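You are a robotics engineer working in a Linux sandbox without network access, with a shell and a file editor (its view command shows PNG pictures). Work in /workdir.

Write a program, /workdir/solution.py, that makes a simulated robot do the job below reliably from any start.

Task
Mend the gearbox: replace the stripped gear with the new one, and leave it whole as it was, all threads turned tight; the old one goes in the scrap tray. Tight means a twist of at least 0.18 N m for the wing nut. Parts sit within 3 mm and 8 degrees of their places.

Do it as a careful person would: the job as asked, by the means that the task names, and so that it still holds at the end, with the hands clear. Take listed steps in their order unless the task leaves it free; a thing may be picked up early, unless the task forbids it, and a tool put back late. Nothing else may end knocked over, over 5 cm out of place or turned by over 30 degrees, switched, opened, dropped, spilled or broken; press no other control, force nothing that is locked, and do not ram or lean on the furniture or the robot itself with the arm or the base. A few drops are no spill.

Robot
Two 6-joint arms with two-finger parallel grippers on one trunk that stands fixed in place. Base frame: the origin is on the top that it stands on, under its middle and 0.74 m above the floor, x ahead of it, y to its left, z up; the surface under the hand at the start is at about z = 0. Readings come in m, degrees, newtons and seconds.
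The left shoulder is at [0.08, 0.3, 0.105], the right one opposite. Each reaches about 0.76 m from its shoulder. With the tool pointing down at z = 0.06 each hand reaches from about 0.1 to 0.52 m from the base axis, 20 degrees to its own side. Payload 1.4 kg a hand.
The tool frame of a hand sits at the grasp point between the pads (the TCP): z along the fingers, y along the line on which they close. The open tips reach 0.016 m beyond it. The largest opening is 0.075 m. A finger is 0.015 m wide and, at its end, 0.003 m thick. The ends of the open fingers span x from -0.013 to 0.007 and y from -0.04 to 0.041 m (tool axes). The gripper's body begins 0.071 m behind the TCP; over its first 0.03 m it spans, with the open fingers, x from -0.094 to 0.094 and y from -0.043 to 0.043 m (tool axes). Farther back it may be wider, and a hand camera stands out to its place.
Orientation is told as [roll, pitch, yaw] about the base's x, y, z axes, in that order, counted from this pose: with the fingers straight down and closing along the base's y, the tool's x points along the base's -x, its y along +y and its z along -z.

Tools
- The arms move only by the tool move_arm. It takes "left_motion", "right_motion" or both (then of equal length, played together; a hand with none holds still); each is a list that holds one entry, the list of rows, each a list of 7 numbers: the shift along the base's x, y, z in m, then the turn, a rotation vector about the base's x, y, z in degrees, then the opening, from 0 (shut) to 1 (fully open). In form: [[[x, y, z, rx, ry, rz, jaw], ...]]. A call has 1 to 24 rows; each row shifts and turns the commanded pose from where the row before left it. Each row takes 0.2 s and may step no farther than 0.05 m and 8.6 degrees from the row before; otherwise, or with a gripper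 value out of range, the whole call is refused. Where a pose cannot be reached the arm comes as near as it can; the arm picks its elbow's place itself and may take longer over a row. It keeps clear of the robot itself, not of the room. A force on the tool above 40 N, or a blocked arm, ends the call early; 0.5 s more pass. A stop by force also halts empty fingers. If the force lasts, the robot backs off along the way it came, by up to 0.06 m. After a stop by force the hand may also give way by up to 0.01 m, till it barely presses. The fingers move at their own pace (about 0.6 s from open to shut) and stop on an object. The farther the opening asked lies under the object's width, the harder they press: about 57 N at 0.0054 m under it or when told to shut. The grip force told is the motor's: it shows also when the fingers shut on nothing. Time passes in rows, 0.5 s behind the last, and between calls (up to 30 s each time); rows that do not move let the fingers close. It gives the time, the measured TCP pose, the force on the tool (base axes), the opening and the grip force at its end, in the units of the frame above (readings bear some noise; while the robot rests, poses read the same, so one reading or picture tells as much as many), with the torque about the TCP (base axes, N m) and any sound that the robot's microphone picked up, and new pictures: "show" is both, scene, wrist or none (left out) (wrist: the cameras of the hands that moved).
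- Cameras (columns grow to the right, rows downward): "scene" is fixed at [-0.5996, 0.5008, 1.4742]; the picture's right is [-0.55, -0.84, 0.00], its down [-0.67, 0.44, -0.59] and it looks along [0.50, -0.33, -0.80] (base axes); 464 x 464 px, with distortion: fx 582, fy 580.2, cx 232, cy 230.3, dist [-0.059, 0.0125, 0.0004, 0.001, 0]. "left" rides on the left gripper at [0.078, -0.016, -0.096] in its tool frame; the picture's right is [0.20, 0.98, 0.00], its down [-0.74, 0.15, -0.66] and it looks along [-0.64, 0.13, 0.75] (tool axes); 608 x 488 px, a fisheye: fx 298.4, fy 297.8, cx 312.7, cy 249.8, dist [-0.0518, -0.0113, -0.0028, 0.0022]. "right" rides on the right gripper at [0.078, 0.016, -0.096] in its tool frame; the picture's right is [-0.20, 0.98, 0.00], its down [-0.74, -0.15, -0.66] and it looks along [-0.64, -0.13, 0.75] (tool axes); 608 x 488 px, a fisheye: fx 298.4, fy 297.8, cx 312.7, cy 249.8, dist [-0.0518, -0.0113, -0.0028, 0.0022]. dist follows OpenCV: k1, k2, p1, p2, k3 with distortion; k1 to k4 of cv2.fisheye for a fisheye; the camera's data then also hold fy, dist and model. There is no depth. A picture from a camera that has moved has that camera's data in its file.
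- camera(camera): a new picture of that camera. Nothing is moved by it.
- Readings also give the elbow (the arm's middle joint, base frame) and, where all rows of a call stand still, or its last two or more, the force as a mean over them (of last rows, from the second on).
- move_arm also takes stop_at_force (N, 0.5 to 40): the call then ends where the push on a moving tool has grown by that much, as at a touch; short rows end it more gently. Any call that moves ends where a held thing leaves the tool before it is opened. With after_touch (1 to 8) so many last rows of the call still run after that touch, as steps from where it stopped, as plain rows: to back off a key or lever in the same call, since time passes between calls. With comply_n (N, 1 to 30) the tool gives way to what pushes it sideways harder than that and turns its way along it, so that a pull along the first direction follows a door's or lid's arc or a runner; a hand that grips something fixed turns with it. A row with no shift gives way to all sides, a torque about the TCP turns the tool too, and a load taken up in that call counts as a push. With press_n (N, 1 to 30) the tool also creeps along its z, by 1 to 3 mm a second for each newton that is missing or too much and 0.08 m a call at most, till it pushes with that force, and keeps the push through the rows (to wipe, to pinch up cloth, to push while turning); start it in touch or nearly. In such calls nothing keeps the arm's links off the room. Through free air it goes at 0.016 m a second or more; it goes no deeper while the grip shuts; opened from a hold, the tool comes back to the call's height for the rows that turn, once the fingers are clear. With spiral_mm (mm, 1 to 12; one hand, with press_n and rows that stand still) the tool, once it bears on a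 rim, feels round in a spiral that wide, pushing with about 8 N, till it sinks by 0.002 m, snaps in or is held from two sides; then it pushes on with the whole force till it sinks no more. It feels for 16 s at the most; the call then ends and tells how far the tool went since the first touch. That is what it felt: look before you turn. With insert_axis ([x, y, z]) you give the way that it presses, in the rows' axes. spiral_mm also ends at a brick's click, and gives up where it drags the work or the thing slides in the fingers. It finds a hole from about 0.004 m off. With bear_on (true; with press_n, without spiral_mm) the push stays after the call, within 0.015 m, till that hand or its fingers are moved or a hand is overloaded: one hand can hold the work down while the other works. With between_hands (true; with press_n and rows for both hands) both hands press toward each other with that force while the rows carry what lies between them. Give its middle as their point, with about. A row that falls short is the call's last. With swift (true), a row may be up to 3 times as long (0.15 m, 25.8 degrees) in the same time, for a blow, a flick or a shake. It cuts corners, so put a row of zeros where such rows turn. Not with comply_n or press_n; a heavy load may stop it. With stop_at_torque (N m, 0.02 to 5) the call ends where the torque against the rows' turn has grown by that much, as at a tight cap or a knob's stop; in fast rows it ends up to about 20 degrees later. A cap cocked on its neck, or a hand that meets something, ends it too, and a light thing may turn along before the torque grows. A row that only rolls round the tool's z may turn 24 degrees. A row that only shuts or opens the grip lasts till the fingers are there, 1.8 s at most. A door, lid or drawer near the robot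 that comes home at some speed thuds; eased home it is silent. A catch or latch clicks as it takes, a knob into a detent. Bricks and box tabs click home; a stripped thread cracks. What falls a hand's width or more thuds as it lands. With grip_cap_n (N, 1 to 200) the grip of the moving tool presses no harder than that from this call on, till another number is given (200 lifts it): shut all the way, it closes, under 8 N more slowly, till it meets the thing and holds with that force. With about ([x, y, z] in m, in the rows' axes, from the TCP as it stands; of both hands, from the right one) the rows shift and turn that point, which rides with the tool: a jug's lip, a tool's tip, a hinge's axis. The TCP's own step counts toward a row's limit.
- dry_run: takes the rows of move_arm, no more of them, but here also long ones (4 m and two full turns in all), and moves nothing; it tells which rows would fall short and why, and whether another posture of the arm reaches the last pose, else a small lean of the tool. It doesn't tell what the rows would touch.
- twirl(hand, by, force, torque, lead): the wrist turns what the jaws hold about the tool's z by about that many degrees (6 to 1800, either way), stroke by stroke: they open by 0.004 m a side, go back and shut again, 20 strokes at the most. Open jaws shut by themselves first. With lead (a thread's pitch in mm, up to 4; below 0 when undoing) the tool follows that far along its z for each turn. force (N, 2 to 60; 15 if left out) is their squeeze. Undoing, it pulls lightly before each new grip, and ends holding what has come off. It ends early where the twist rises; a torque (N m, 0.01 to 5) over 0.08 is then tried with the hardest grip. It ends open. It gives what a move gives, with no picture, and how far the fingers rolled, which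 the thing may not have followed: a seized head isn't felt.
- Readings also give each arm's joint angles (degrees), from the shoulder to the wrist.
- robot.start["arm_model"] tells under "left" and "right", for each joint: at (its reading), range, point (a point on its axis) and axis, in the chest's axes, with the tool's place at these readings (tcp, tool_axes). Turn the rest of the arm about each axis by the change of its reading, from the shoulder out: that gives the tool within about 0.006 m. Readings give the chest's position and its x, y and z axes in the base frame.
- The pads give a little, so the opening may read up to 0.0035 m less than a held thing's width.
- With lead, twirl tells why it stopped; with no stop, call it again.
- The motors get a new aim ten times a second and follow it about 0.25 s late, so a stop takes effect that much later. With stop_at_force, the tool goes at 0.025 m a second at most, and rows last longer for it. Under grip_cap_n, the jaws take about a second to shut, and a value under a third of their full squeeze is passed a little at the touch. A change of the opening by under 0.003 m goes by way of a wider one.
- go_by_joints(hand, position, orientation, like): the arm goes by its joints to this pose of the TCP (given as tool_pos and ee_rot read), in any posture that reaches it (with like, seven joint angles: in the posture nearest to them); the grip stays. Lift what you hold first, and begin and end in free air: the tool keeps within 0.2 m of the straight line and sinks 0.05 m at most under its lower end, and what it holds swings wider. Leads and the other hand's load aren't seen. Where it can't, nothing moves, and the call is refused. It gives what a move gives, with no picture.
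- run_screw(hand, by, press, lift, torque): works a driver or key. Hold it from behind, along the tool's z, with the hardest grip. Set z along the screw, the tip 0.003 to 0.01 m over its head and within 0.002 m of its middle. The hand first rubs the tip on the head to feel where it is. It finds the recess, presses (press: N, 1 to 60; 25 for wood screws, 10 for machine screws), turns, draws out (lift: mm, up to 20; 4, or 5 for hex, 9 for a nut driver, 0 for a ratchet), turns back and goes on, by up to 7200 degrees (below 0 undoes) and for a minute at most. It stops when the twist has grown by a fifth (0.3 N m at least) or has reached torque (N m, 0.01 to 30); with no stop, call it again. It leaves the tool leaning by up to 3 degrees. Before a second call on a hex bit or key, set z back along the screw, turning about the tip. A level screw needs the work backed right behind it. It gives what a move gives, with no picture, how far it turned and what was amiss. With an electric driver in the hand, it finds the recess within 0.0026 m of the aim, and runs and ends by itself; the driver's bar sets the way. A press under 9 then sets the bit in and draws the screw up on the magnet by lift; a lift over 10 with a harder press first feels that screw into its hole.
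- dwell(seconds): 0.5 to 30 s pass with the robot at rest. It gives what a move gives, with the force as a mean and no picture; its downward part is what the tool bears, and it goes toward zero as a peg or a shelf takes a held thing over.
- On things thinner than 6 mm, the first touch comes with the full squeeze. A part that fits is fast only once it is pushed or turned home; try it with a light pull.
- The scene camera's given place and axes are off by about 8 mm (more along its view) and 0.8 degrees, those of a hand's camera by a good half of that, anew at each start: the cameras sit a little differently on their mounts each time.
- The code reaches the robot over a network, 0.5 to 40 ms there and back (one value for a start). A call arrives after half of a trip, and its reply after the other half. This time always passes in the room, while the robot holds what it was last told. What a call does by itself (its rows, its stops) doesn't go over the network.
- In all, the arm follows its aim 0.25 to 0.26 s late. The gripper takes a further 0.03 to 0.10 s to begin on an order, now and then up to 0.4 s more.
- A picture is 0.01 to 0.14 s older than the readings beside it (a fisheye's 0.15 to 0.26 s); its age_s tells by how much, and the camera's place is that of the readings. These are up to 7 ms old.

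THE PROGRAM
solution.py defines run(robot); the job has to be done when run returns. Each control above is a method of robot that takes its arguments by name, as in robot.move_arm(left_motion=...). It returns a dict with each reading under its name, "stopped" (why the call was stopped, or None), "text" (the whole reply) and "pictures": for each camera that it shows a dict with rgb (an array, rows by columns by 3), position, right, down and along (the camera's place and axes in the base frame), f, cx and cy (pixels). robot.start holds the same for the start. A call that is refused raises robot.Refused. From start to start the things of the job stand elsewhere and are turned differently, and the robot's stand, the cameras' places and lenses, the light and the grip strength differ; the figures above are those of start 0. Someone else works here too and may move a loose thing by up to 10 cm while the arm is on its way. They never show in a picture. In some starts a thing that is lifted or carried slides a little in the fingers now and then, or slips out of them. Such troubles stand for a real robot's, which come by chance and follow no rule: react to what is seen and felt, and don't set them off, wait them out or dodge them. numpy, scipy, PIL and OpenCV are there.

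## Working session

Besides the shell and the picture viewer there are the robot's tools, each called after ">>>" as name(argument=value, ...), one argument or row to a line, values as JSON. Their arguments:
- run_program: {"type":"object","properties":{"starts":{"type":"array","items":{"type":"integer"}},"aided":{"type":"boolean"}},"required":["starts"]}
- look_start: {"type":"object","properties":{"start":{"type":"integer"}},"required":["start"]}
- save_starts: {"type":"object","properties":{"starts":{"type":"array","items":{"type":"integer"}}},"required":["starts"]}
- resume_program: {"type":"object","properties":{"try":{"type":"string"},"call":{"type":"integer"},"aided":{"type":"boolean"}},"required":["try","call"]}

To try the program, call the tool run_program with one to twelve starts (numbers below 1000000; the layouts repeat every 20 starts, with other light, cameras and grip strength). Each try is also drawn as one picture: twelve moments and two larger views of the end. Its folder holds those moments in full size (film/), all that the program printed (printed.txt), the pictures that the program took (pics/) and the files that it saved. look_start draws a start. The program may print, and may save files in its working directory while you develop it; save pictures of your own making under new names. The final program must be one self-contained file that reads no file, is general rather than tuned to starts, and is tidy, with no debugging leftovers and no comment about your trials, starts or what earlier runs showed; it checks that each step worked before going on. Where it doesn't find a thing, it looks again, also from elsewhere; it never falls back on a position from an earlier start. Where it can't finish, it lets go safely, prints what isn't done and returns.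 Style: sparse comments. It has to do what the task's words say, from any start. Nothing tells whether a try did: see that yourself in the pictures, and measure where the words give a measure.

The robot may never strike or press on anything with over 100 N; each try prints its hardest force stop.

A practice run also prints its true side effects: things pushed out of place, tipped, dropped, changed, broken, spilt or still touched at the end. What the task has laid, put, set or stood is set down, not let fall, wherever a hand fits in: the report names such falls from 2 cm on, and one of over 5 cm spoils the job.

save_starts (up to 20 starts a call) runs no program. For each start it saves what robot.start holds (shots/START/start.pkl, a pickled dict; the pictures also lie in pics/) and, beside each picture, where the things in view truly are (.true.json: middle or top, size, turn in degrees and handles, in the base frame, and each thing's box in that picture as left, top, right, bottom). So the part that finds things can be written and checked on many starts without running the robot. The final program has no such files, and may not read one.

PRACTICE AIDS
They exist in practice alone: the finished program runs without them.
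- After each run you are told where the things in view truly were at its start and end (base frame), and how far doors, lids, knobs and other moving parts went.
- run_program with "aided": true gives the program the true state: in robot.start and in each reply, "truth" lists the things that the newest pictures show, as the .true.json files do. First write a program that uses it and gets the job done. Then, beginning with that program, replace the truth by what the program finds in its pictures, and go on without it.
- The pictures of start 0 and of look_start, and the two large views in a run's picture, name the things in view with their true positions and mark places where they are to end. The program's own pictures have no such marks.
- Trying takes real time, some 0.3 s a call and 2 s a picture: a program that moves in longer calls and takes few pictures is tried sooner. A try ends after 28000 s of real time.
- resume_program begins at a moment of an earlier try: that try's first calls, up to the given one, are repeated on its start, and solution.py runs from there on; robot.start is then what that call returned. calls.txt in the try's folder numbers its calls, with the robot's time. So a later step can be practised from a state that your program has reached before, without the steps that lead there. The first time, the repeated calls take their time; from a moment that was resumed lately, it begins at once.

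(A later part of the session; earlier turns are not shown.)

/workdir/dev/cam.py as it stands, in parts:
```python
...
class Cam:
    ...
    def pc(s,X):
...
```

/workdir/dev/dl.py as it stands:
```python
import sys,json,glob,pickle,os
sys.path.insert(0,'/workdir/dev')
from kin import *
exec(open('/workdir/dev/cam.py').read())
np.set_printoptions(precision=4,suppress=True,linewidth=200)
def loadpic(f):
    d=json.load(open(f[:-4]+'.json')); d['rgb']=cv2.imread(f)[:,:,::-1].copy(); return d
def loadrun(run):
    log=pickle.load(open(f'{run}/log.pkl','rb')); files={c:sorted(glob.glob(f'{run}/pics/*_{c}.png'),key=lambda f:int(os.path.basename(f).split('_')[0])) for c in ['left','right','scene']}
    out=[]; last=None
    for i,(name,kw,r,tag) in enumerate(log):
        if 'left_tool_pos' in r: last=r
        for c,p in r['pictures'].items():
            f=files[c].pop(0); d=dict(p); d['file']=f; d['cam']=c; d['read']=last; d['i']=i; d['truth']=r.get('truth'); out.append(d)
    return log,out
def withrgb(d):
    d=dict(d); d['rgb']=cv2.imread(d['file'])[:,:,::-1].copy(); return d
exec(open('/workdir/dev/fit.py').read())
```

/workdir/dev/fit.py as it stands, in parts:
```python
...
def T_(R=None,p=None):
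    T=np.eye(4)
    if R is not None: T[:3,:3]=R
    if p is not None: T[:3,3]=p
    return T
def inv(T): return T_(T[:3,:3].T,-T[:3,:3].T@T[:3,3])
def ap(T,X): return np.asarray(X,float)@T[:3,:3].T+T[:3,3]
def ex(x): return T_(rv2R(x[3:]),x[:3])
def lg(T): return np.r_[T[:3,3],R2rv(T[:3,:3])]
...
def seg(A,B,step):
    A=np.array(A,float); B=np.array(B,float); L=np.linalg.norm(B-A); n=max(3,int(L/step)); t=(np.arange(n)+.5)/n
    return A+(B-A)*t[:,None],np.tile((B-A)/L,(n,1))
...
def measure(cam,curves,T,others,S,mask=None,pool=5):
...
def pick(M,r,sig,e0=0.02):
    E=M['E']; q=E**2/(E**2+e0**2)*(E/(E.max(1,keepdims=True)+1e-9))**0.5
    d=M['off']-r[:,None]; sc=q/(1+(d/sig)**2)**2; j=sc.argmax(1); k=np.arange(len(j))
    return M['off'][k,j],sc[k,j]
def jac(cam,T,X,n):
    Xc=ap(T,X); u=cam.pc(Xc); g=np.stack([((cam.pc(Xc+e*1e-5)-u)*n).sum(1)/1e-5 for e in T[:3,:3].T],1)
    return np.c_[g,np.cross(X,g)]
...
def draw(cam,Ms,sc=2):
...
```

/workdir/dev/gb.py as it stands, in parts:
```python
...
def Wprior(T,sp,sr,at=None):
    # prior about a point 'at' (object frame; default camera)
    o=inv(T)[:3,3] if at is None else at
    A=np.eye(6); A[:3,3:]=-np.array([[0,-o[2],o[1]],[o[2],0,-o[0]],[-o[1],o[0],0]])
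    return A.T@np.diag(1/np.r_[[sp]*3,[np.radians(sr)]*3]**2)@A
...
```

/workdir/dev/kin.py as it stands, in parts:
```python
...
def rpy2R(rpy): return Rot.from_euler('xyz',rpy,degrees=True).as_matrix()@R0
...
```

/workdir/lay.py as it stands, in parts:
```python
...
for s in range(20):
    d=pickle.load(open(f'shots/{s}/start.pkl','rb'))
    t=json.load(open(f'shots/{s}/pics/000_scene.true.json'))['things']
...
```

View /tmp/a.png

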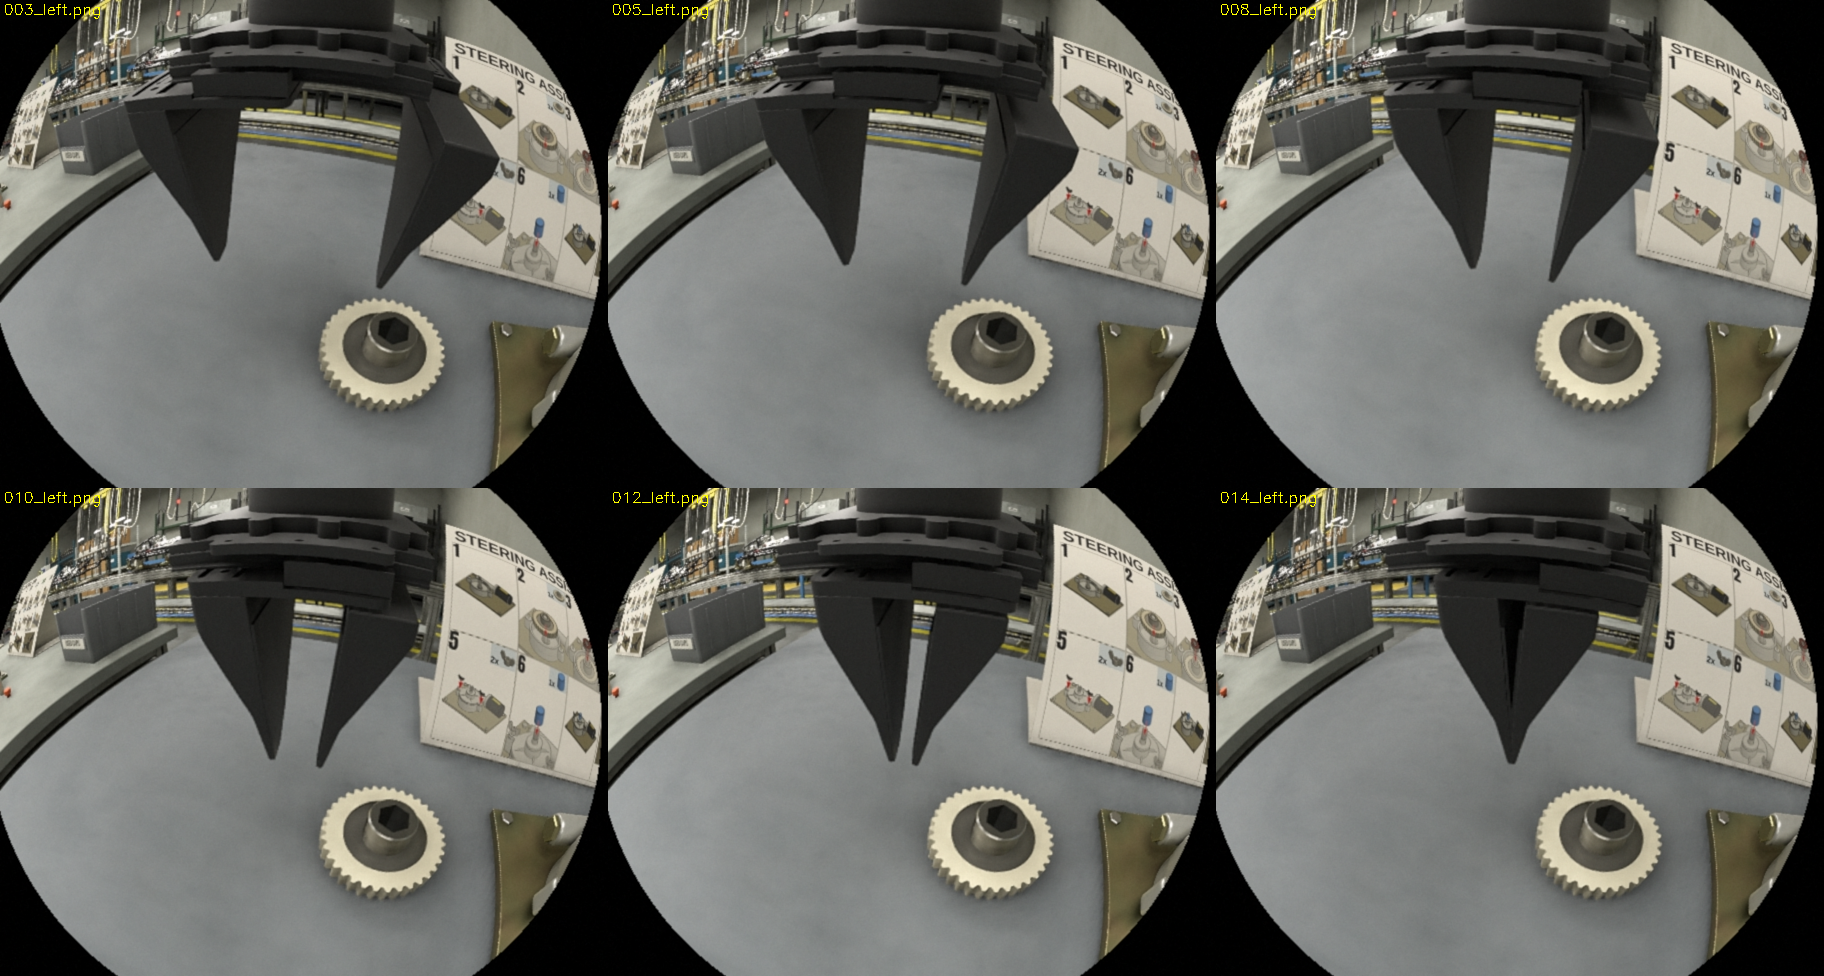

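```bash
cd /workdir; cat > /tmp/t.py <<'E'
exec(open('dev/dl.py').read())
ims=[]
for run,side,ks in [('005_start19','left',(0,3)),('005_start19','right',(0,3))]:
  log,P=loadrun('runs/'+run); P=[d for d in P[3:] if d['cam']==side]
  row=[]
  for k in ks:
    im=cv2.imread(P[k]['file']); im=(255*(im/255.)**0.55).astype(np.uint8)
    im=cv2.resize(im[180:460,80:560],None,fx=2,fy=2,interpolation=cv2.INTER_CUBIC)
    for x in range(100,560,50): cv2.putText(im,str(x),((x-80)*2,12),0,.4,(0,0,255)); cv2.line(im,((x-80)*2,0),((x-80)*2,20),(0,0,255))
    for y in range(200,460,50): cv2.putText(im,str(y),(0,(y-180)*2),0,.4,(0,0,255)); cv2.line(im,(0,(y-180)*2),(30,(y-180)*2),(0,0,255))
    row.append(im); print(P[k]['read'][side+'_width'])
  ims.append(np.hstack(row))
cv2.imwrite('/tmp/a.png',np.vstack(ims))
for s in range(0,20,3):
  st=pickle.load(open(f'shots/{s}/start.pkl','rb'))
  for side in ['left','right']:
    C=Cam(st['pictures'][side]); T=inv(T_(rpy2R(st[side+'_ee_rot']),st[side+'_tool_pos']))@T_(C.R,C.p); print(s,side,T[:3,3],T[:3,2],C.f,C.c,C.k)
E
python3 /tmp/t.py
```

```text
0.075
0.0189
0.075
0.0189
0 left [ 0.0779 -0.017  -0.0952] [-0.6437  0.1341  0.7534] [298.4 297.8] [312.7 249.8] [-0.0518 -0.0113 -0.0028  0.0022]
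0 right [ 0.0783  0.0169 -0.0964] [-0.6437 -0.132   0.7538] [298.4 297.8] [312.7 249.8] [-0.0518 -0.0113 -0.0028  0.0022]
3 left [ 0.0784 -0.016  -0.0956] [-0.6428  0.1329  0.7545] [298.4 297.8] [312.7 249.8] [-0.0518 -0.0113 -0.0028  0.0022]
3 right [ 0.078   0.016  -0.0962] [-0.6436 -0.1339  0.7536] [298.4 297.8] [312.7 249.8] [-0.0518 -0.0113 -0.0028  0.0022]
6 left [ 0.0777 -0.0163 -0.0951] [-0.6424  0.133   0.7547] [298.4 297.8] [312.7 249.8] [-0.0518 -0.0113 -0.0028  0.0022]
6 right [ 0.079   0.0167 -0.0961] [-0.6416 -0.1342  0.7552] [298.4 297.8] [312.7 249.8] [-0.0518 -0.0113 -0.0028  0.0022]
9 left [ 0.0789 -0.0163 -0.0952] [-0.6423  0.1326  0.7549] [298.4 297.8] [312.7 249.8] [-0.0518 -0.0113 -0.0028  0.0022]
9 right [ 0.0775  0.016  -0.0963] [-0.6423 -0.1331  0.7548] [298.4 297.8] [312.7 249.8] [-0.0518 -0.0113 -0.0028  0.0022]
12 left [ 0.0783 -0.0164 -0.0948] [-0.6428  0.1316  0.7546] [298.4 297.8] [312.7 249.8] [-0.0518 -0.0113 -0.0028  0.0022]
12 right [ 0.0788  0.0168 -0.0961] [-0.6431 -0.1345  0.7539] [298.4 297.8] [312.7 249.8] [-0.0518 -0.0113 -0.0028  0.0022]
15 left [ 0.0785 -0.0157 -0.0954] [-0.643   0.1341  0.754 ] [298.4 297.8] [312.7 249.8] [-0.0518 -0.0113 -0.0028  0.0022]
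15 right [ 0.0781  0.0155 -0.0963] [-0.6426 -0.1334  0.7545] [298.4 297.8] [312.7 249.8] [-0.0518 -0.0113 -0.0028  0.0022]
18 left [ 0.0777 -0.0161 -0.0955] [-0.6436  0.1311  0.754 ] [298.4 297.8] [312.7 249.8] [-0.0518 -0.0113 -0.0028  0.0022]
18 right [ 0.0789  0.0164 -0.0964] [-0.644  -0.1344  0.7531] [298.4 297.8] [312.7 249.8] [-0.0518 -0.0113 -0.0028  0.0022]
```

View /tmp/a.png

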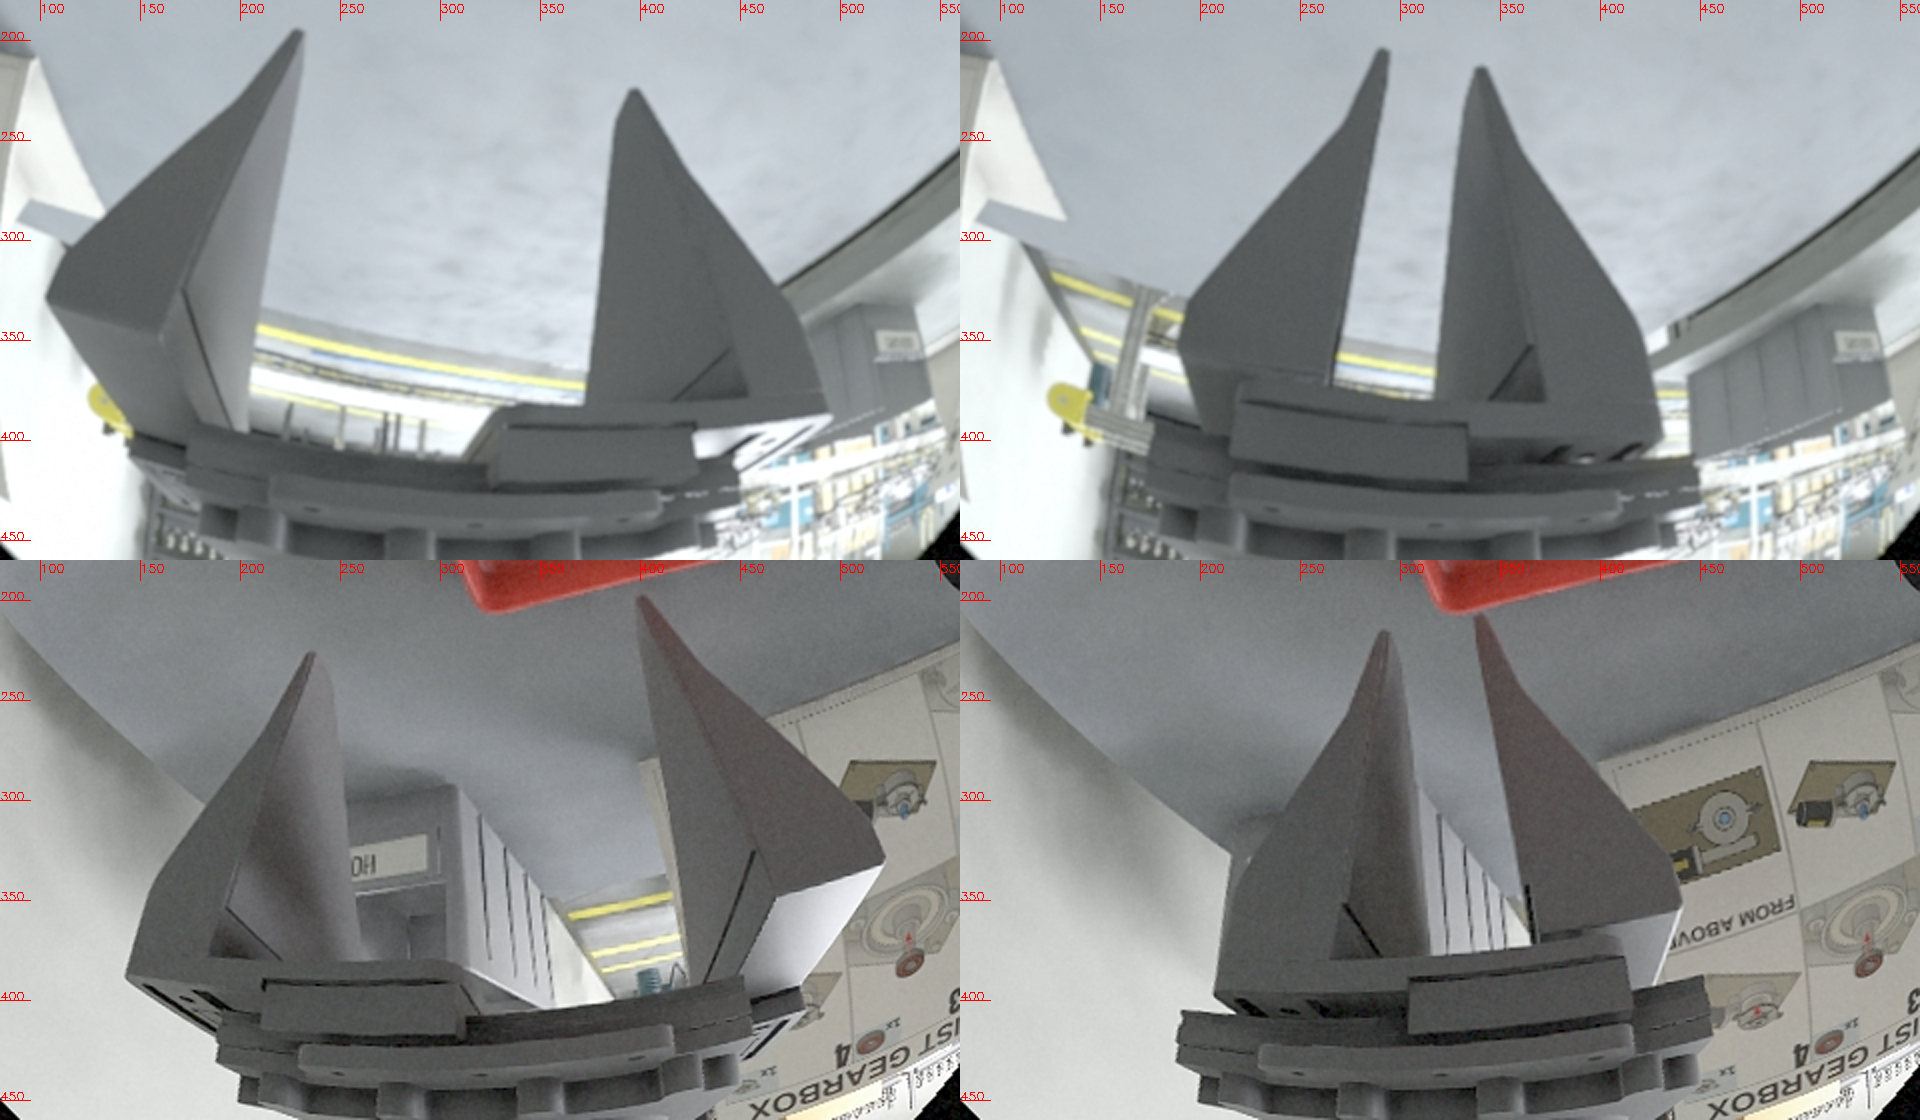

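```bash
cd /workdir; cat > dev/fing.py <<'E'
F=dict(xa=.006,za=.016,ta=.002,ia=0.,xc=.006,zc=-.006,tc=.009,xd=.006,zd=-.04,td=.026,xe=-.008,ze=.014,xf=-.05,zf=-.04,jf=0.,je=0.)
def fmodel(F,w):
    def model(o):
        g=type('g',(),F); cu=[]
        for sg in (1,-1):
            P=lambda x,t,z:np.array([x,sg*(w/2+t),z])
            A=P(g.xa,g.ia,g.za);B=P(g.xa,g.ta,g.za);C=P(g.xc,g.tc,g.zc);D=P(g.xd,g.td,g.zd);E=P(g.xe,g.je,g.ze);H=P(g.xf,g.jf,g.zf)
            L=[(A,B,6),(B,C,30),(C,D,40)]
            if sg*o[1]<w/2-.004: L+=[(H,E,50),(E,A,14)]
            for a,b,n in L:
                X,Dd=seg(*(a,b)[::sg],np.linalg.norm(a-b)/(n+.5)); cu.append((X,Dd,(1,0,0)))
        return cu,[]
    return model
MOUNT={}
for side,sg,z in (('left',1,-.0953),('right',-1,-.0962)):
    MOUNT[side]=T_(Rot.from_matrix(np.array([[.2034*sg,.9791,-.0006*sg],[-.739,.1533*sg,-.656],[-.6425,.1335*sg,.7546]]).T).as_matrix(),[.0783,-.0164*sg,z])
E
cat > /tmp/t.py <<'E'
exec(open('dev/dl.py').read()); exec(open('dev/gb.py').read()); exec(open('dev/fing.py').read())
np.set_printoptions(precision=2)
cams=[]
for s in range(20):
  st=pickle.load(open(f'shots/{s}/start.pkl','rb'))
  for side in ['left','right']:
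    im=[(Cam(st['pictures'][side]),st[side+'_width'])]
    if os.path.exists(f'runs/005_start{s}'):
        im+=[(Cam(withrgb(d)),d['read'][side+'_width']) for d in loadrun(f'runs/005_start{s}')[1][3:8+(side=='right')*6] if d['cam']==side]
    cams.append(dict(s=s,side=side,im=im,T0=inv(MOUNT[side]),T=inv(MOUNT[side])))
keys=[k for k in F if k not in('za',)]
for it in range(24):
    sig=[8,8,6,6,4,4,4,3,3,3,2,2,2,2][it] if it<14 else 1.2
    n=len(keys); Hs=np.eye(n)/.003**2; bs=np.zeros(n); keep=[]; sc=[]
    for c in cams:
        T=c['T']; o=inv(T)[:3,3]; W=Wprior(c['T0'],.003,.3); A=W.copy(); a=-W@lg(inv(c['T0'])@T); Cc=np.zeros((6,n)); c['Ms']=[]
        for C,wd in c['im']:
            M=measure(C,fmodel(F,wd)(o)[0],T,[],int(2*sig+2),pool=3); d,w=pick(M,np.zeros(len(M['uv'])),sig,e0=.1); M.update(d=d,res=d,w=w); c['Ms'].append(M); sc.append(w.mean()); w=w*.3/max(1,sig/2)**2; J=jac(C,T,M['X'],M['n']); B=[]
            for k in keys:
                G2=dict(F); G2[k]+=1e-5; X=np.vstack([x[0] for x in fmodel(G2,wd)(o)[0]])[M['i']]
                B.append(((C.pc(ap(T,X))-M['uv'])*M['n']).sum(1)/1e-5)
            B=np.array(B).T; A+=J.T@(J*w[:,None]); Cc+=J.T@(B*w[:,None]); a+=J.T@(w*d); Hs+=B.T@(B*w[:,None]); bs+=B.T@(w*d)
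        Ai=np.linalg.inv(A); Hs-=Cc.T@Ai@Cc; bs-=Cc.T@Ai@a; keep.append((c,Ai,a,Cc))
    g=np.linalg.solve(Hs,bs)
    for c,Ai,a,Cc in keep: c['T']=c['T']@ex(Ai@(a-Cc@g))
    for k,x in zip(keys,g): F[k]+=x
    if it%6==5: print(round(np.mean(sc),3),{k:round(float(F[k])*1000,1) for k in F})
E=np.array([lg(inv(MOUNT[c['side']])@inv(c['T']))*np.r_[[1000]*3,[57.3]*3] for c in cams]); print(E.mean(0),E.std(0))
for c,e in zip(cams,E):
    if c['s'] in (2,16,7,4): print(c['s'],c['side'],e)
pickle.dump((F,[{k:c[k] for k in('s','side','T')} for c in cams]),open('dev/fing.pkl','wb'))
ims=[draw(cams[i]['im'][k][0],[cams[i]['Ms'][k]],3)[540:1140,450:1400] for i,k in [(38,0),(38,3),(39,0),(39,4)]]
cv2.imwrite('/tmp/a.png',np.vstack([np.hstack(ims[k:k+2]) for k in (0,2)]))
E
python3 /tmp/t.py
```

```text
0.746 {'xa': 6.7, 'za': 16.0, 'ta': 2.9, 'ia': 0.2, 'xc': 7.1, 'zc': -11.7, 'tc': 7.6, 'xd': 7.0, 'zd': -42.7, 'td': 20.5, 'xe': -6.1, 'ze': 14.3, 'xf': -52.5, 'zf': -37.9, 'jf': 2.4, 'je': -0.2}
0.739 {'xa': 6.8, 'za': 16.0, 'ta': 2.8, 'ia': 0.2, 'xc': 7.0, 'zc': -11.5, 'tc': 7.6, 'xd': 7.0, 'zd': -42.8, 'td': 20.6, 'xe': -5.9, 'ze': 14.6, 'xf': -52.7, 'zf': -37.8, 'jf': 2.4, 'je': -0.2}
0.714 {'xa': 6.8, 'za': 16.0, 'ta': 2.8, 'ia': 0.2, 'xc': 7.0, 'zc': -11.5, 'tc': 7.6, 'xd': 7.0, 'zd': -43.0, 'td': 20.7, 'xe': -6.0, 'ze': 14.5, 'xf': -52.7, 'zf': -37.8, 'jf': 2.4, 'je': -0.3}
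0.714 {'xa': 6.8, 'za': 16.0, 'ta': 2.8, 'ia': 0.2, 'xc': 7.0, 'zc': -11.5, 'tc': 7.6, 'xd': 7.0, 'zd': -43.1, 'td': 20.8, 'xe': -6.1, 'ze': 14.5, 'xf': -52.7, 'zf': -37.8, 'jf': 2.4, 'je': -0.3}
[ 0.86 -0.26  0.48  0.    0.04  0.03] [2.44 2.81 6.3  0.16 0.13 0.21]
2 left [ 2.6  -6.66  2.06  0.02  0.01  0.27]
2 right [ 2.87 -5.67 -2.99 -0.18 -0.1   0.31]
4 left [-1.18 -1.34  9.08  0.05  0.04  0.09]
4 right [ 0.68  2.81 -0.64  0.04  0.18  0.31]
7 left [ 0.2  -3.15 -1.59  0.2   0.07  0.26]
7 right [ 2.21  0.42 10.54  0.1   0.16  0.27]
16 left [ 2.29 -0.41 -3.48 -0.04 -0.25  0.11]
16 right [ 1.8  -0.46 -2.19  0.26  0.    0.19]
```

View /tmp/a.png

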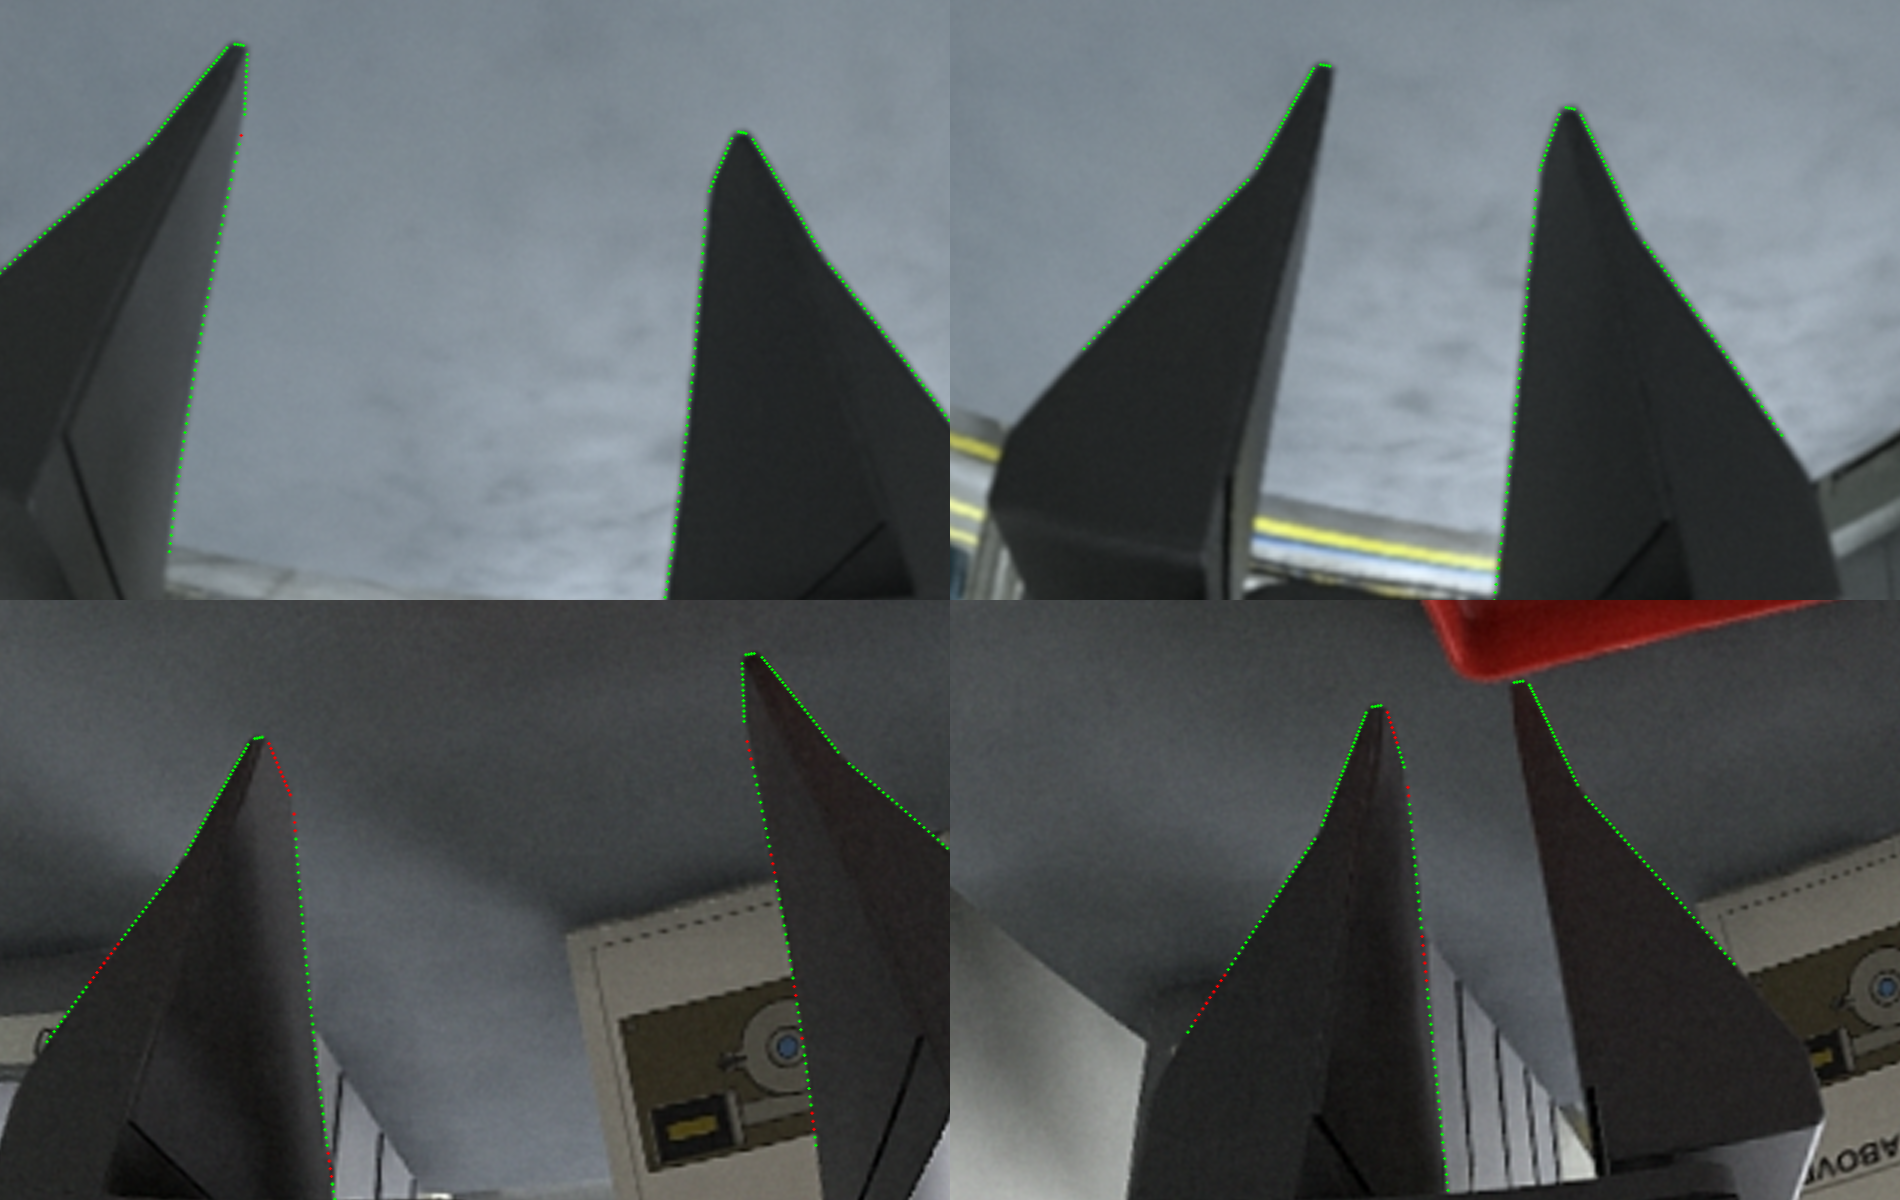

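```bash
cd /workdir; ls; ls dev runs; wc -l dev/*.py; cat dev/kin.py dev/lib1.py dev/cam.py
```

```text
dev
lay.py
pics
runs
shots
solution.py
start0
dev:
ba.py
ba1.pkl
ba2.pkl
cam.py
dl.py
fing.pkl
fing.py
fit.py
gb.py
kin.py
lib0.py
lib1.py
mont.py

runs:
002_start1
003_start16
004_start16
004_start2
004_start4
004_start7
005_start13
005_start16
005_start19
005_start2
005_start5
005_start8
   17 dev/ba.py
   33 dev/cam.py
   18 dev/dl.py
   16 dev/fing.py
  107 dev/fit.py
   50 dev/gb.py
   34 dev/kin.py
   22 dev/lib0.py
   40 dev/lib1.py
   17 dev/mont.py
  354 total
import numpy as np
from scipy.spatial.transform import Rotation as Rot
R0=np.diag([-1.,1,-1])
def rv2R(v):
    t=np.linalg.norm(v)
    if t<1e-12: return np.eye(3)
    k=np.asarray(v)/t; K=np.array([[0,-k[2],k[1]],[k[2],0,-k[0]],[-k[1],k[0],0]])
    return np.eye(3)+np.sin(t)*K+(1-np.cos(t))*K@K
def R2rv(R): return Rot.from_matrix(R).as_rotvec()
def rpy2R(rpy): return Rot.from_euler('xyz',rpy,degrees=True).as_matrix()@R0
USE=[0,1,3,4,5,6]
class Kin:
    def __init__(s,start,side):
        m=start['arm_model'][side]; c=np.array(start['chest position'])
        s.q0=np.radians(np.array(m['at'])[USE]); s.pt=np.array(m['point'])[USE]+c
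        s.ax=np.array(m['axis'])[USE]; s.ax/=np.linalg.norm(s.ax,axis=1)[:,None]
        s.rng=np.radians(np.array(m['range'])[USE]); s.p0=np.array(m['tcp'])+c
        s.R0=Rot.from_matrix(np.array(m['tool_axes']).T).as_matrix()
    def fk(s,q,jac=False):
        R=np.eye(3); t=np.zeros(3); A=[];P=[]
        for i in range(6):
            a=R@s.ax[i]; p=R@s.pt[i]+t; A.append(a); P.append(p)
            D=rv2R(a*(q[i]-s.q0[i])); R=D@R; t=D@(t-p)+p
        p=R@s.p0+t; Rt=R@s.R0
        if not jac: return p,Rt
        A=np.array(A);P=np.array(P)
        return p,Rt,np.vstack([np.cross(A,p-P).T,A.T])
    def ik(s,p,R,q):
        q=np.array(q,float)
        for i in range(60):
            pp,RR,J=s.fk(q,True); e=np.r_[p-pp,R2rv(R@RR.T)]
            if np.abs(e).max()<1e-6: break
            d=np.linalg.solve(J.T@J+1e-6*np.eye(6),J.T@e); q+=d*min(1,0.3/np.abs(d).max())
        return q,np.abs(e).max()<1e-4
import pickle, time
class Log:
    def __init__(s,robot):
        s._r=robot; s.start=robot.start; s.Refused=robot.Refused; s.log=[]; s.n=0
        s.log.append(('start',{},s._strip(robot.start),None)); s.tag=None
    def _strip(s,r):
        r=dict(r); r['pictures']={c:{k:v for k,v in p.items() if k!='rgb'} for c,p in r.get('pictures',{}).items()}
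        return r
    def __getattr__(s,name):
        def f(**kw):
            r=getattr(s._r,name)(**kw); s.log.append((name,kw,s._strip(r),s.tag)); return r
        return f
    def save(s): pickle.dump(s.log,open('log.pkl','wb'))
def pose(side,p,tilt,spin=0):
    b=np.array([0.06,0.3 if side=='left' else -0.3]); az=np.degrees(np.arctan2(p[1]-b[1],p[0]-b[0]))
    return rpy2R([0,-tilt,az])@rv2R(np.radians([0,0,spin]))
class Arm:
    def __init__(s,robot,side):
        s.robot=robot; s.side=side; s.K=Kin(robot.start,side); s.upd(robot.start); s.cp=s.p.copy(); s.cR=s.R.copy(); s.jaw=1.0
    def upd(s,r):
        s.r=r; s.p=np.array(r[s.side+'_tool_pos']); s.R=rpy2R(r[s.side+'_ee_rot']); s.q=np.radians(np.array(r[s.side+'_joint angles'])[USE])
    def ok(s,p,R,m=3):
        q,ok=s.K.ik(np.array(p),R,s.q); m=np.radians(m)
        return ok and (q>s.K.rng[:,0]+m).all() and (q<s.K.rng[:,1]-m).all()
    def go(s,p,R=None,jaw=None,step=0.04,show=None,hold=0,**kw):
        R=s.cR if R is None else R
        if not s.ok(p,R): print('unreachable',p); return None
        if jaw is not None: s.jaw=jaw
        d=np.array(p)-s.cp; rv=np.degrees(R2rv(R@s.cR.T))
        n=int(max(1,np.ceil(np.linalg.norm(d)/step),np.ceil(np.linalg.norm(rv)/8)))
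        rows=[[*map(float,d/n),*map(float,rv/n),s.jaw]]*n+[[0,0,0,0,0,0,s.jaw]]*hold
        s.robot.tag=(s.side,np.array(p),R)
        while rows:
            a=dict(kw)
            if show and len(rows)<=24: a['show']=show
            r=s.robot.move_arm(**{s.side+'_motion':[rows[:24]]},**a); rows=rows[24:]
        s.cp=np.array(p,float); s.cR=R; s.upd(r)
        if r['stopped'] or any('out of reach' in k for k in r):
            print('SHORT',r['text']); s.cp=s.p.copy(); s.cR=s.R.copy()
        return r
import cv2
class Cam:
    def __init__(s,d):
        s.d=d; s.rgb=d.get('rgb'); s.p=np.array(d['position'],float)
        s.R=Rot.from_matrix(np.array([d['right'],d['down'],d['along']],float).T).as_matrix()
        s.f=np.array([d['f'],d.get('fy',d['f'])]); s.c=np.array([d['cx'],d['cy']],float)
        s.k=np.array(d.get('dist',[0]*5),float); s.fish=d.get('model')=='fisheye'
    def pc(s,X):
        k=s.k
        if s.fish:
            r=np.hypot(X[...,0],X[...,1])+1e-12; t=np.arctan2(r,X[...,2]); t2=t*t
            m=X[...,:2]*(t*(1+t2*(k[0]+t2*(k[1]+t2*(k[2]+t2*k[3]))))/r)[...,None]
        else:
            z=np.maximum(X[...,2],1e-3); x=X[...,0]/z; y=X[...,1]/z; r2=np.minimum(x*x+y*y,1.5); g=1+r2*(k[0]+r2*(k[1]+r2*k[4]))
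            m=np.stack([x*g+2*k[2]*x*y+k[3]*(r2+2*x*x),y*g+k[2]*(r2+2*y*y)+2*k[3]*x*y],-1)
        return m*s.f+s.c
    def proj(s,X): return s.pc((np.asarray(X,float)-s.p)@s.R)
    def rayc(s,uv):
        m=(np.asarray(uv,float)-s.c)/s.f; k=s.k
        if s.fish:
            rd=np.linalg.norm(m,axis=-1)+1e-12; t=rd.copy()
            for _ in range(12): t2=t*t; t=rd/(1+t2*(k[0]+t2*(k[1]+t2*(k[2]+t2*k[3])))); t=np.minimum(t,1.5)
            return np.concatenate([m*(np.sin(t)/rd)[...,None],np.cos(t)[...,None]],-1)
        x=m.copy()
        for _ in range(8): x=x+m-(s.pc(np.concatenate([x,np.ones_like(x[...,:1])],-1))-s.c)/s.f
        v=np.concatenate([x,np.ones_like(x[...,:1])],-1); return v/np.linalg.norm(v,axis=-1,keepdims=True)
    def ray(s,uv): return s.rayc(uv)@s.R.T
    def on(s,uv,z):
        v=s.ray(uv); return s.p+v*((z-s.p[2])/v[...,2])[...,None]
    def top(s,x0,x1,y0,y1,z,res):
        xs=np.arange(x1,x0,-res); ys=np.arange(y1,y0,-res)
        X=np.stack(np.broadcast_arrays(xs[:,None],ys[None,:],z),-1); uv=s.proj(X).astype(np.float32)
        return cv2.remap(s.rgb,uv[...,0],uv[...,1],cv2.INTER_CUBIC)
```

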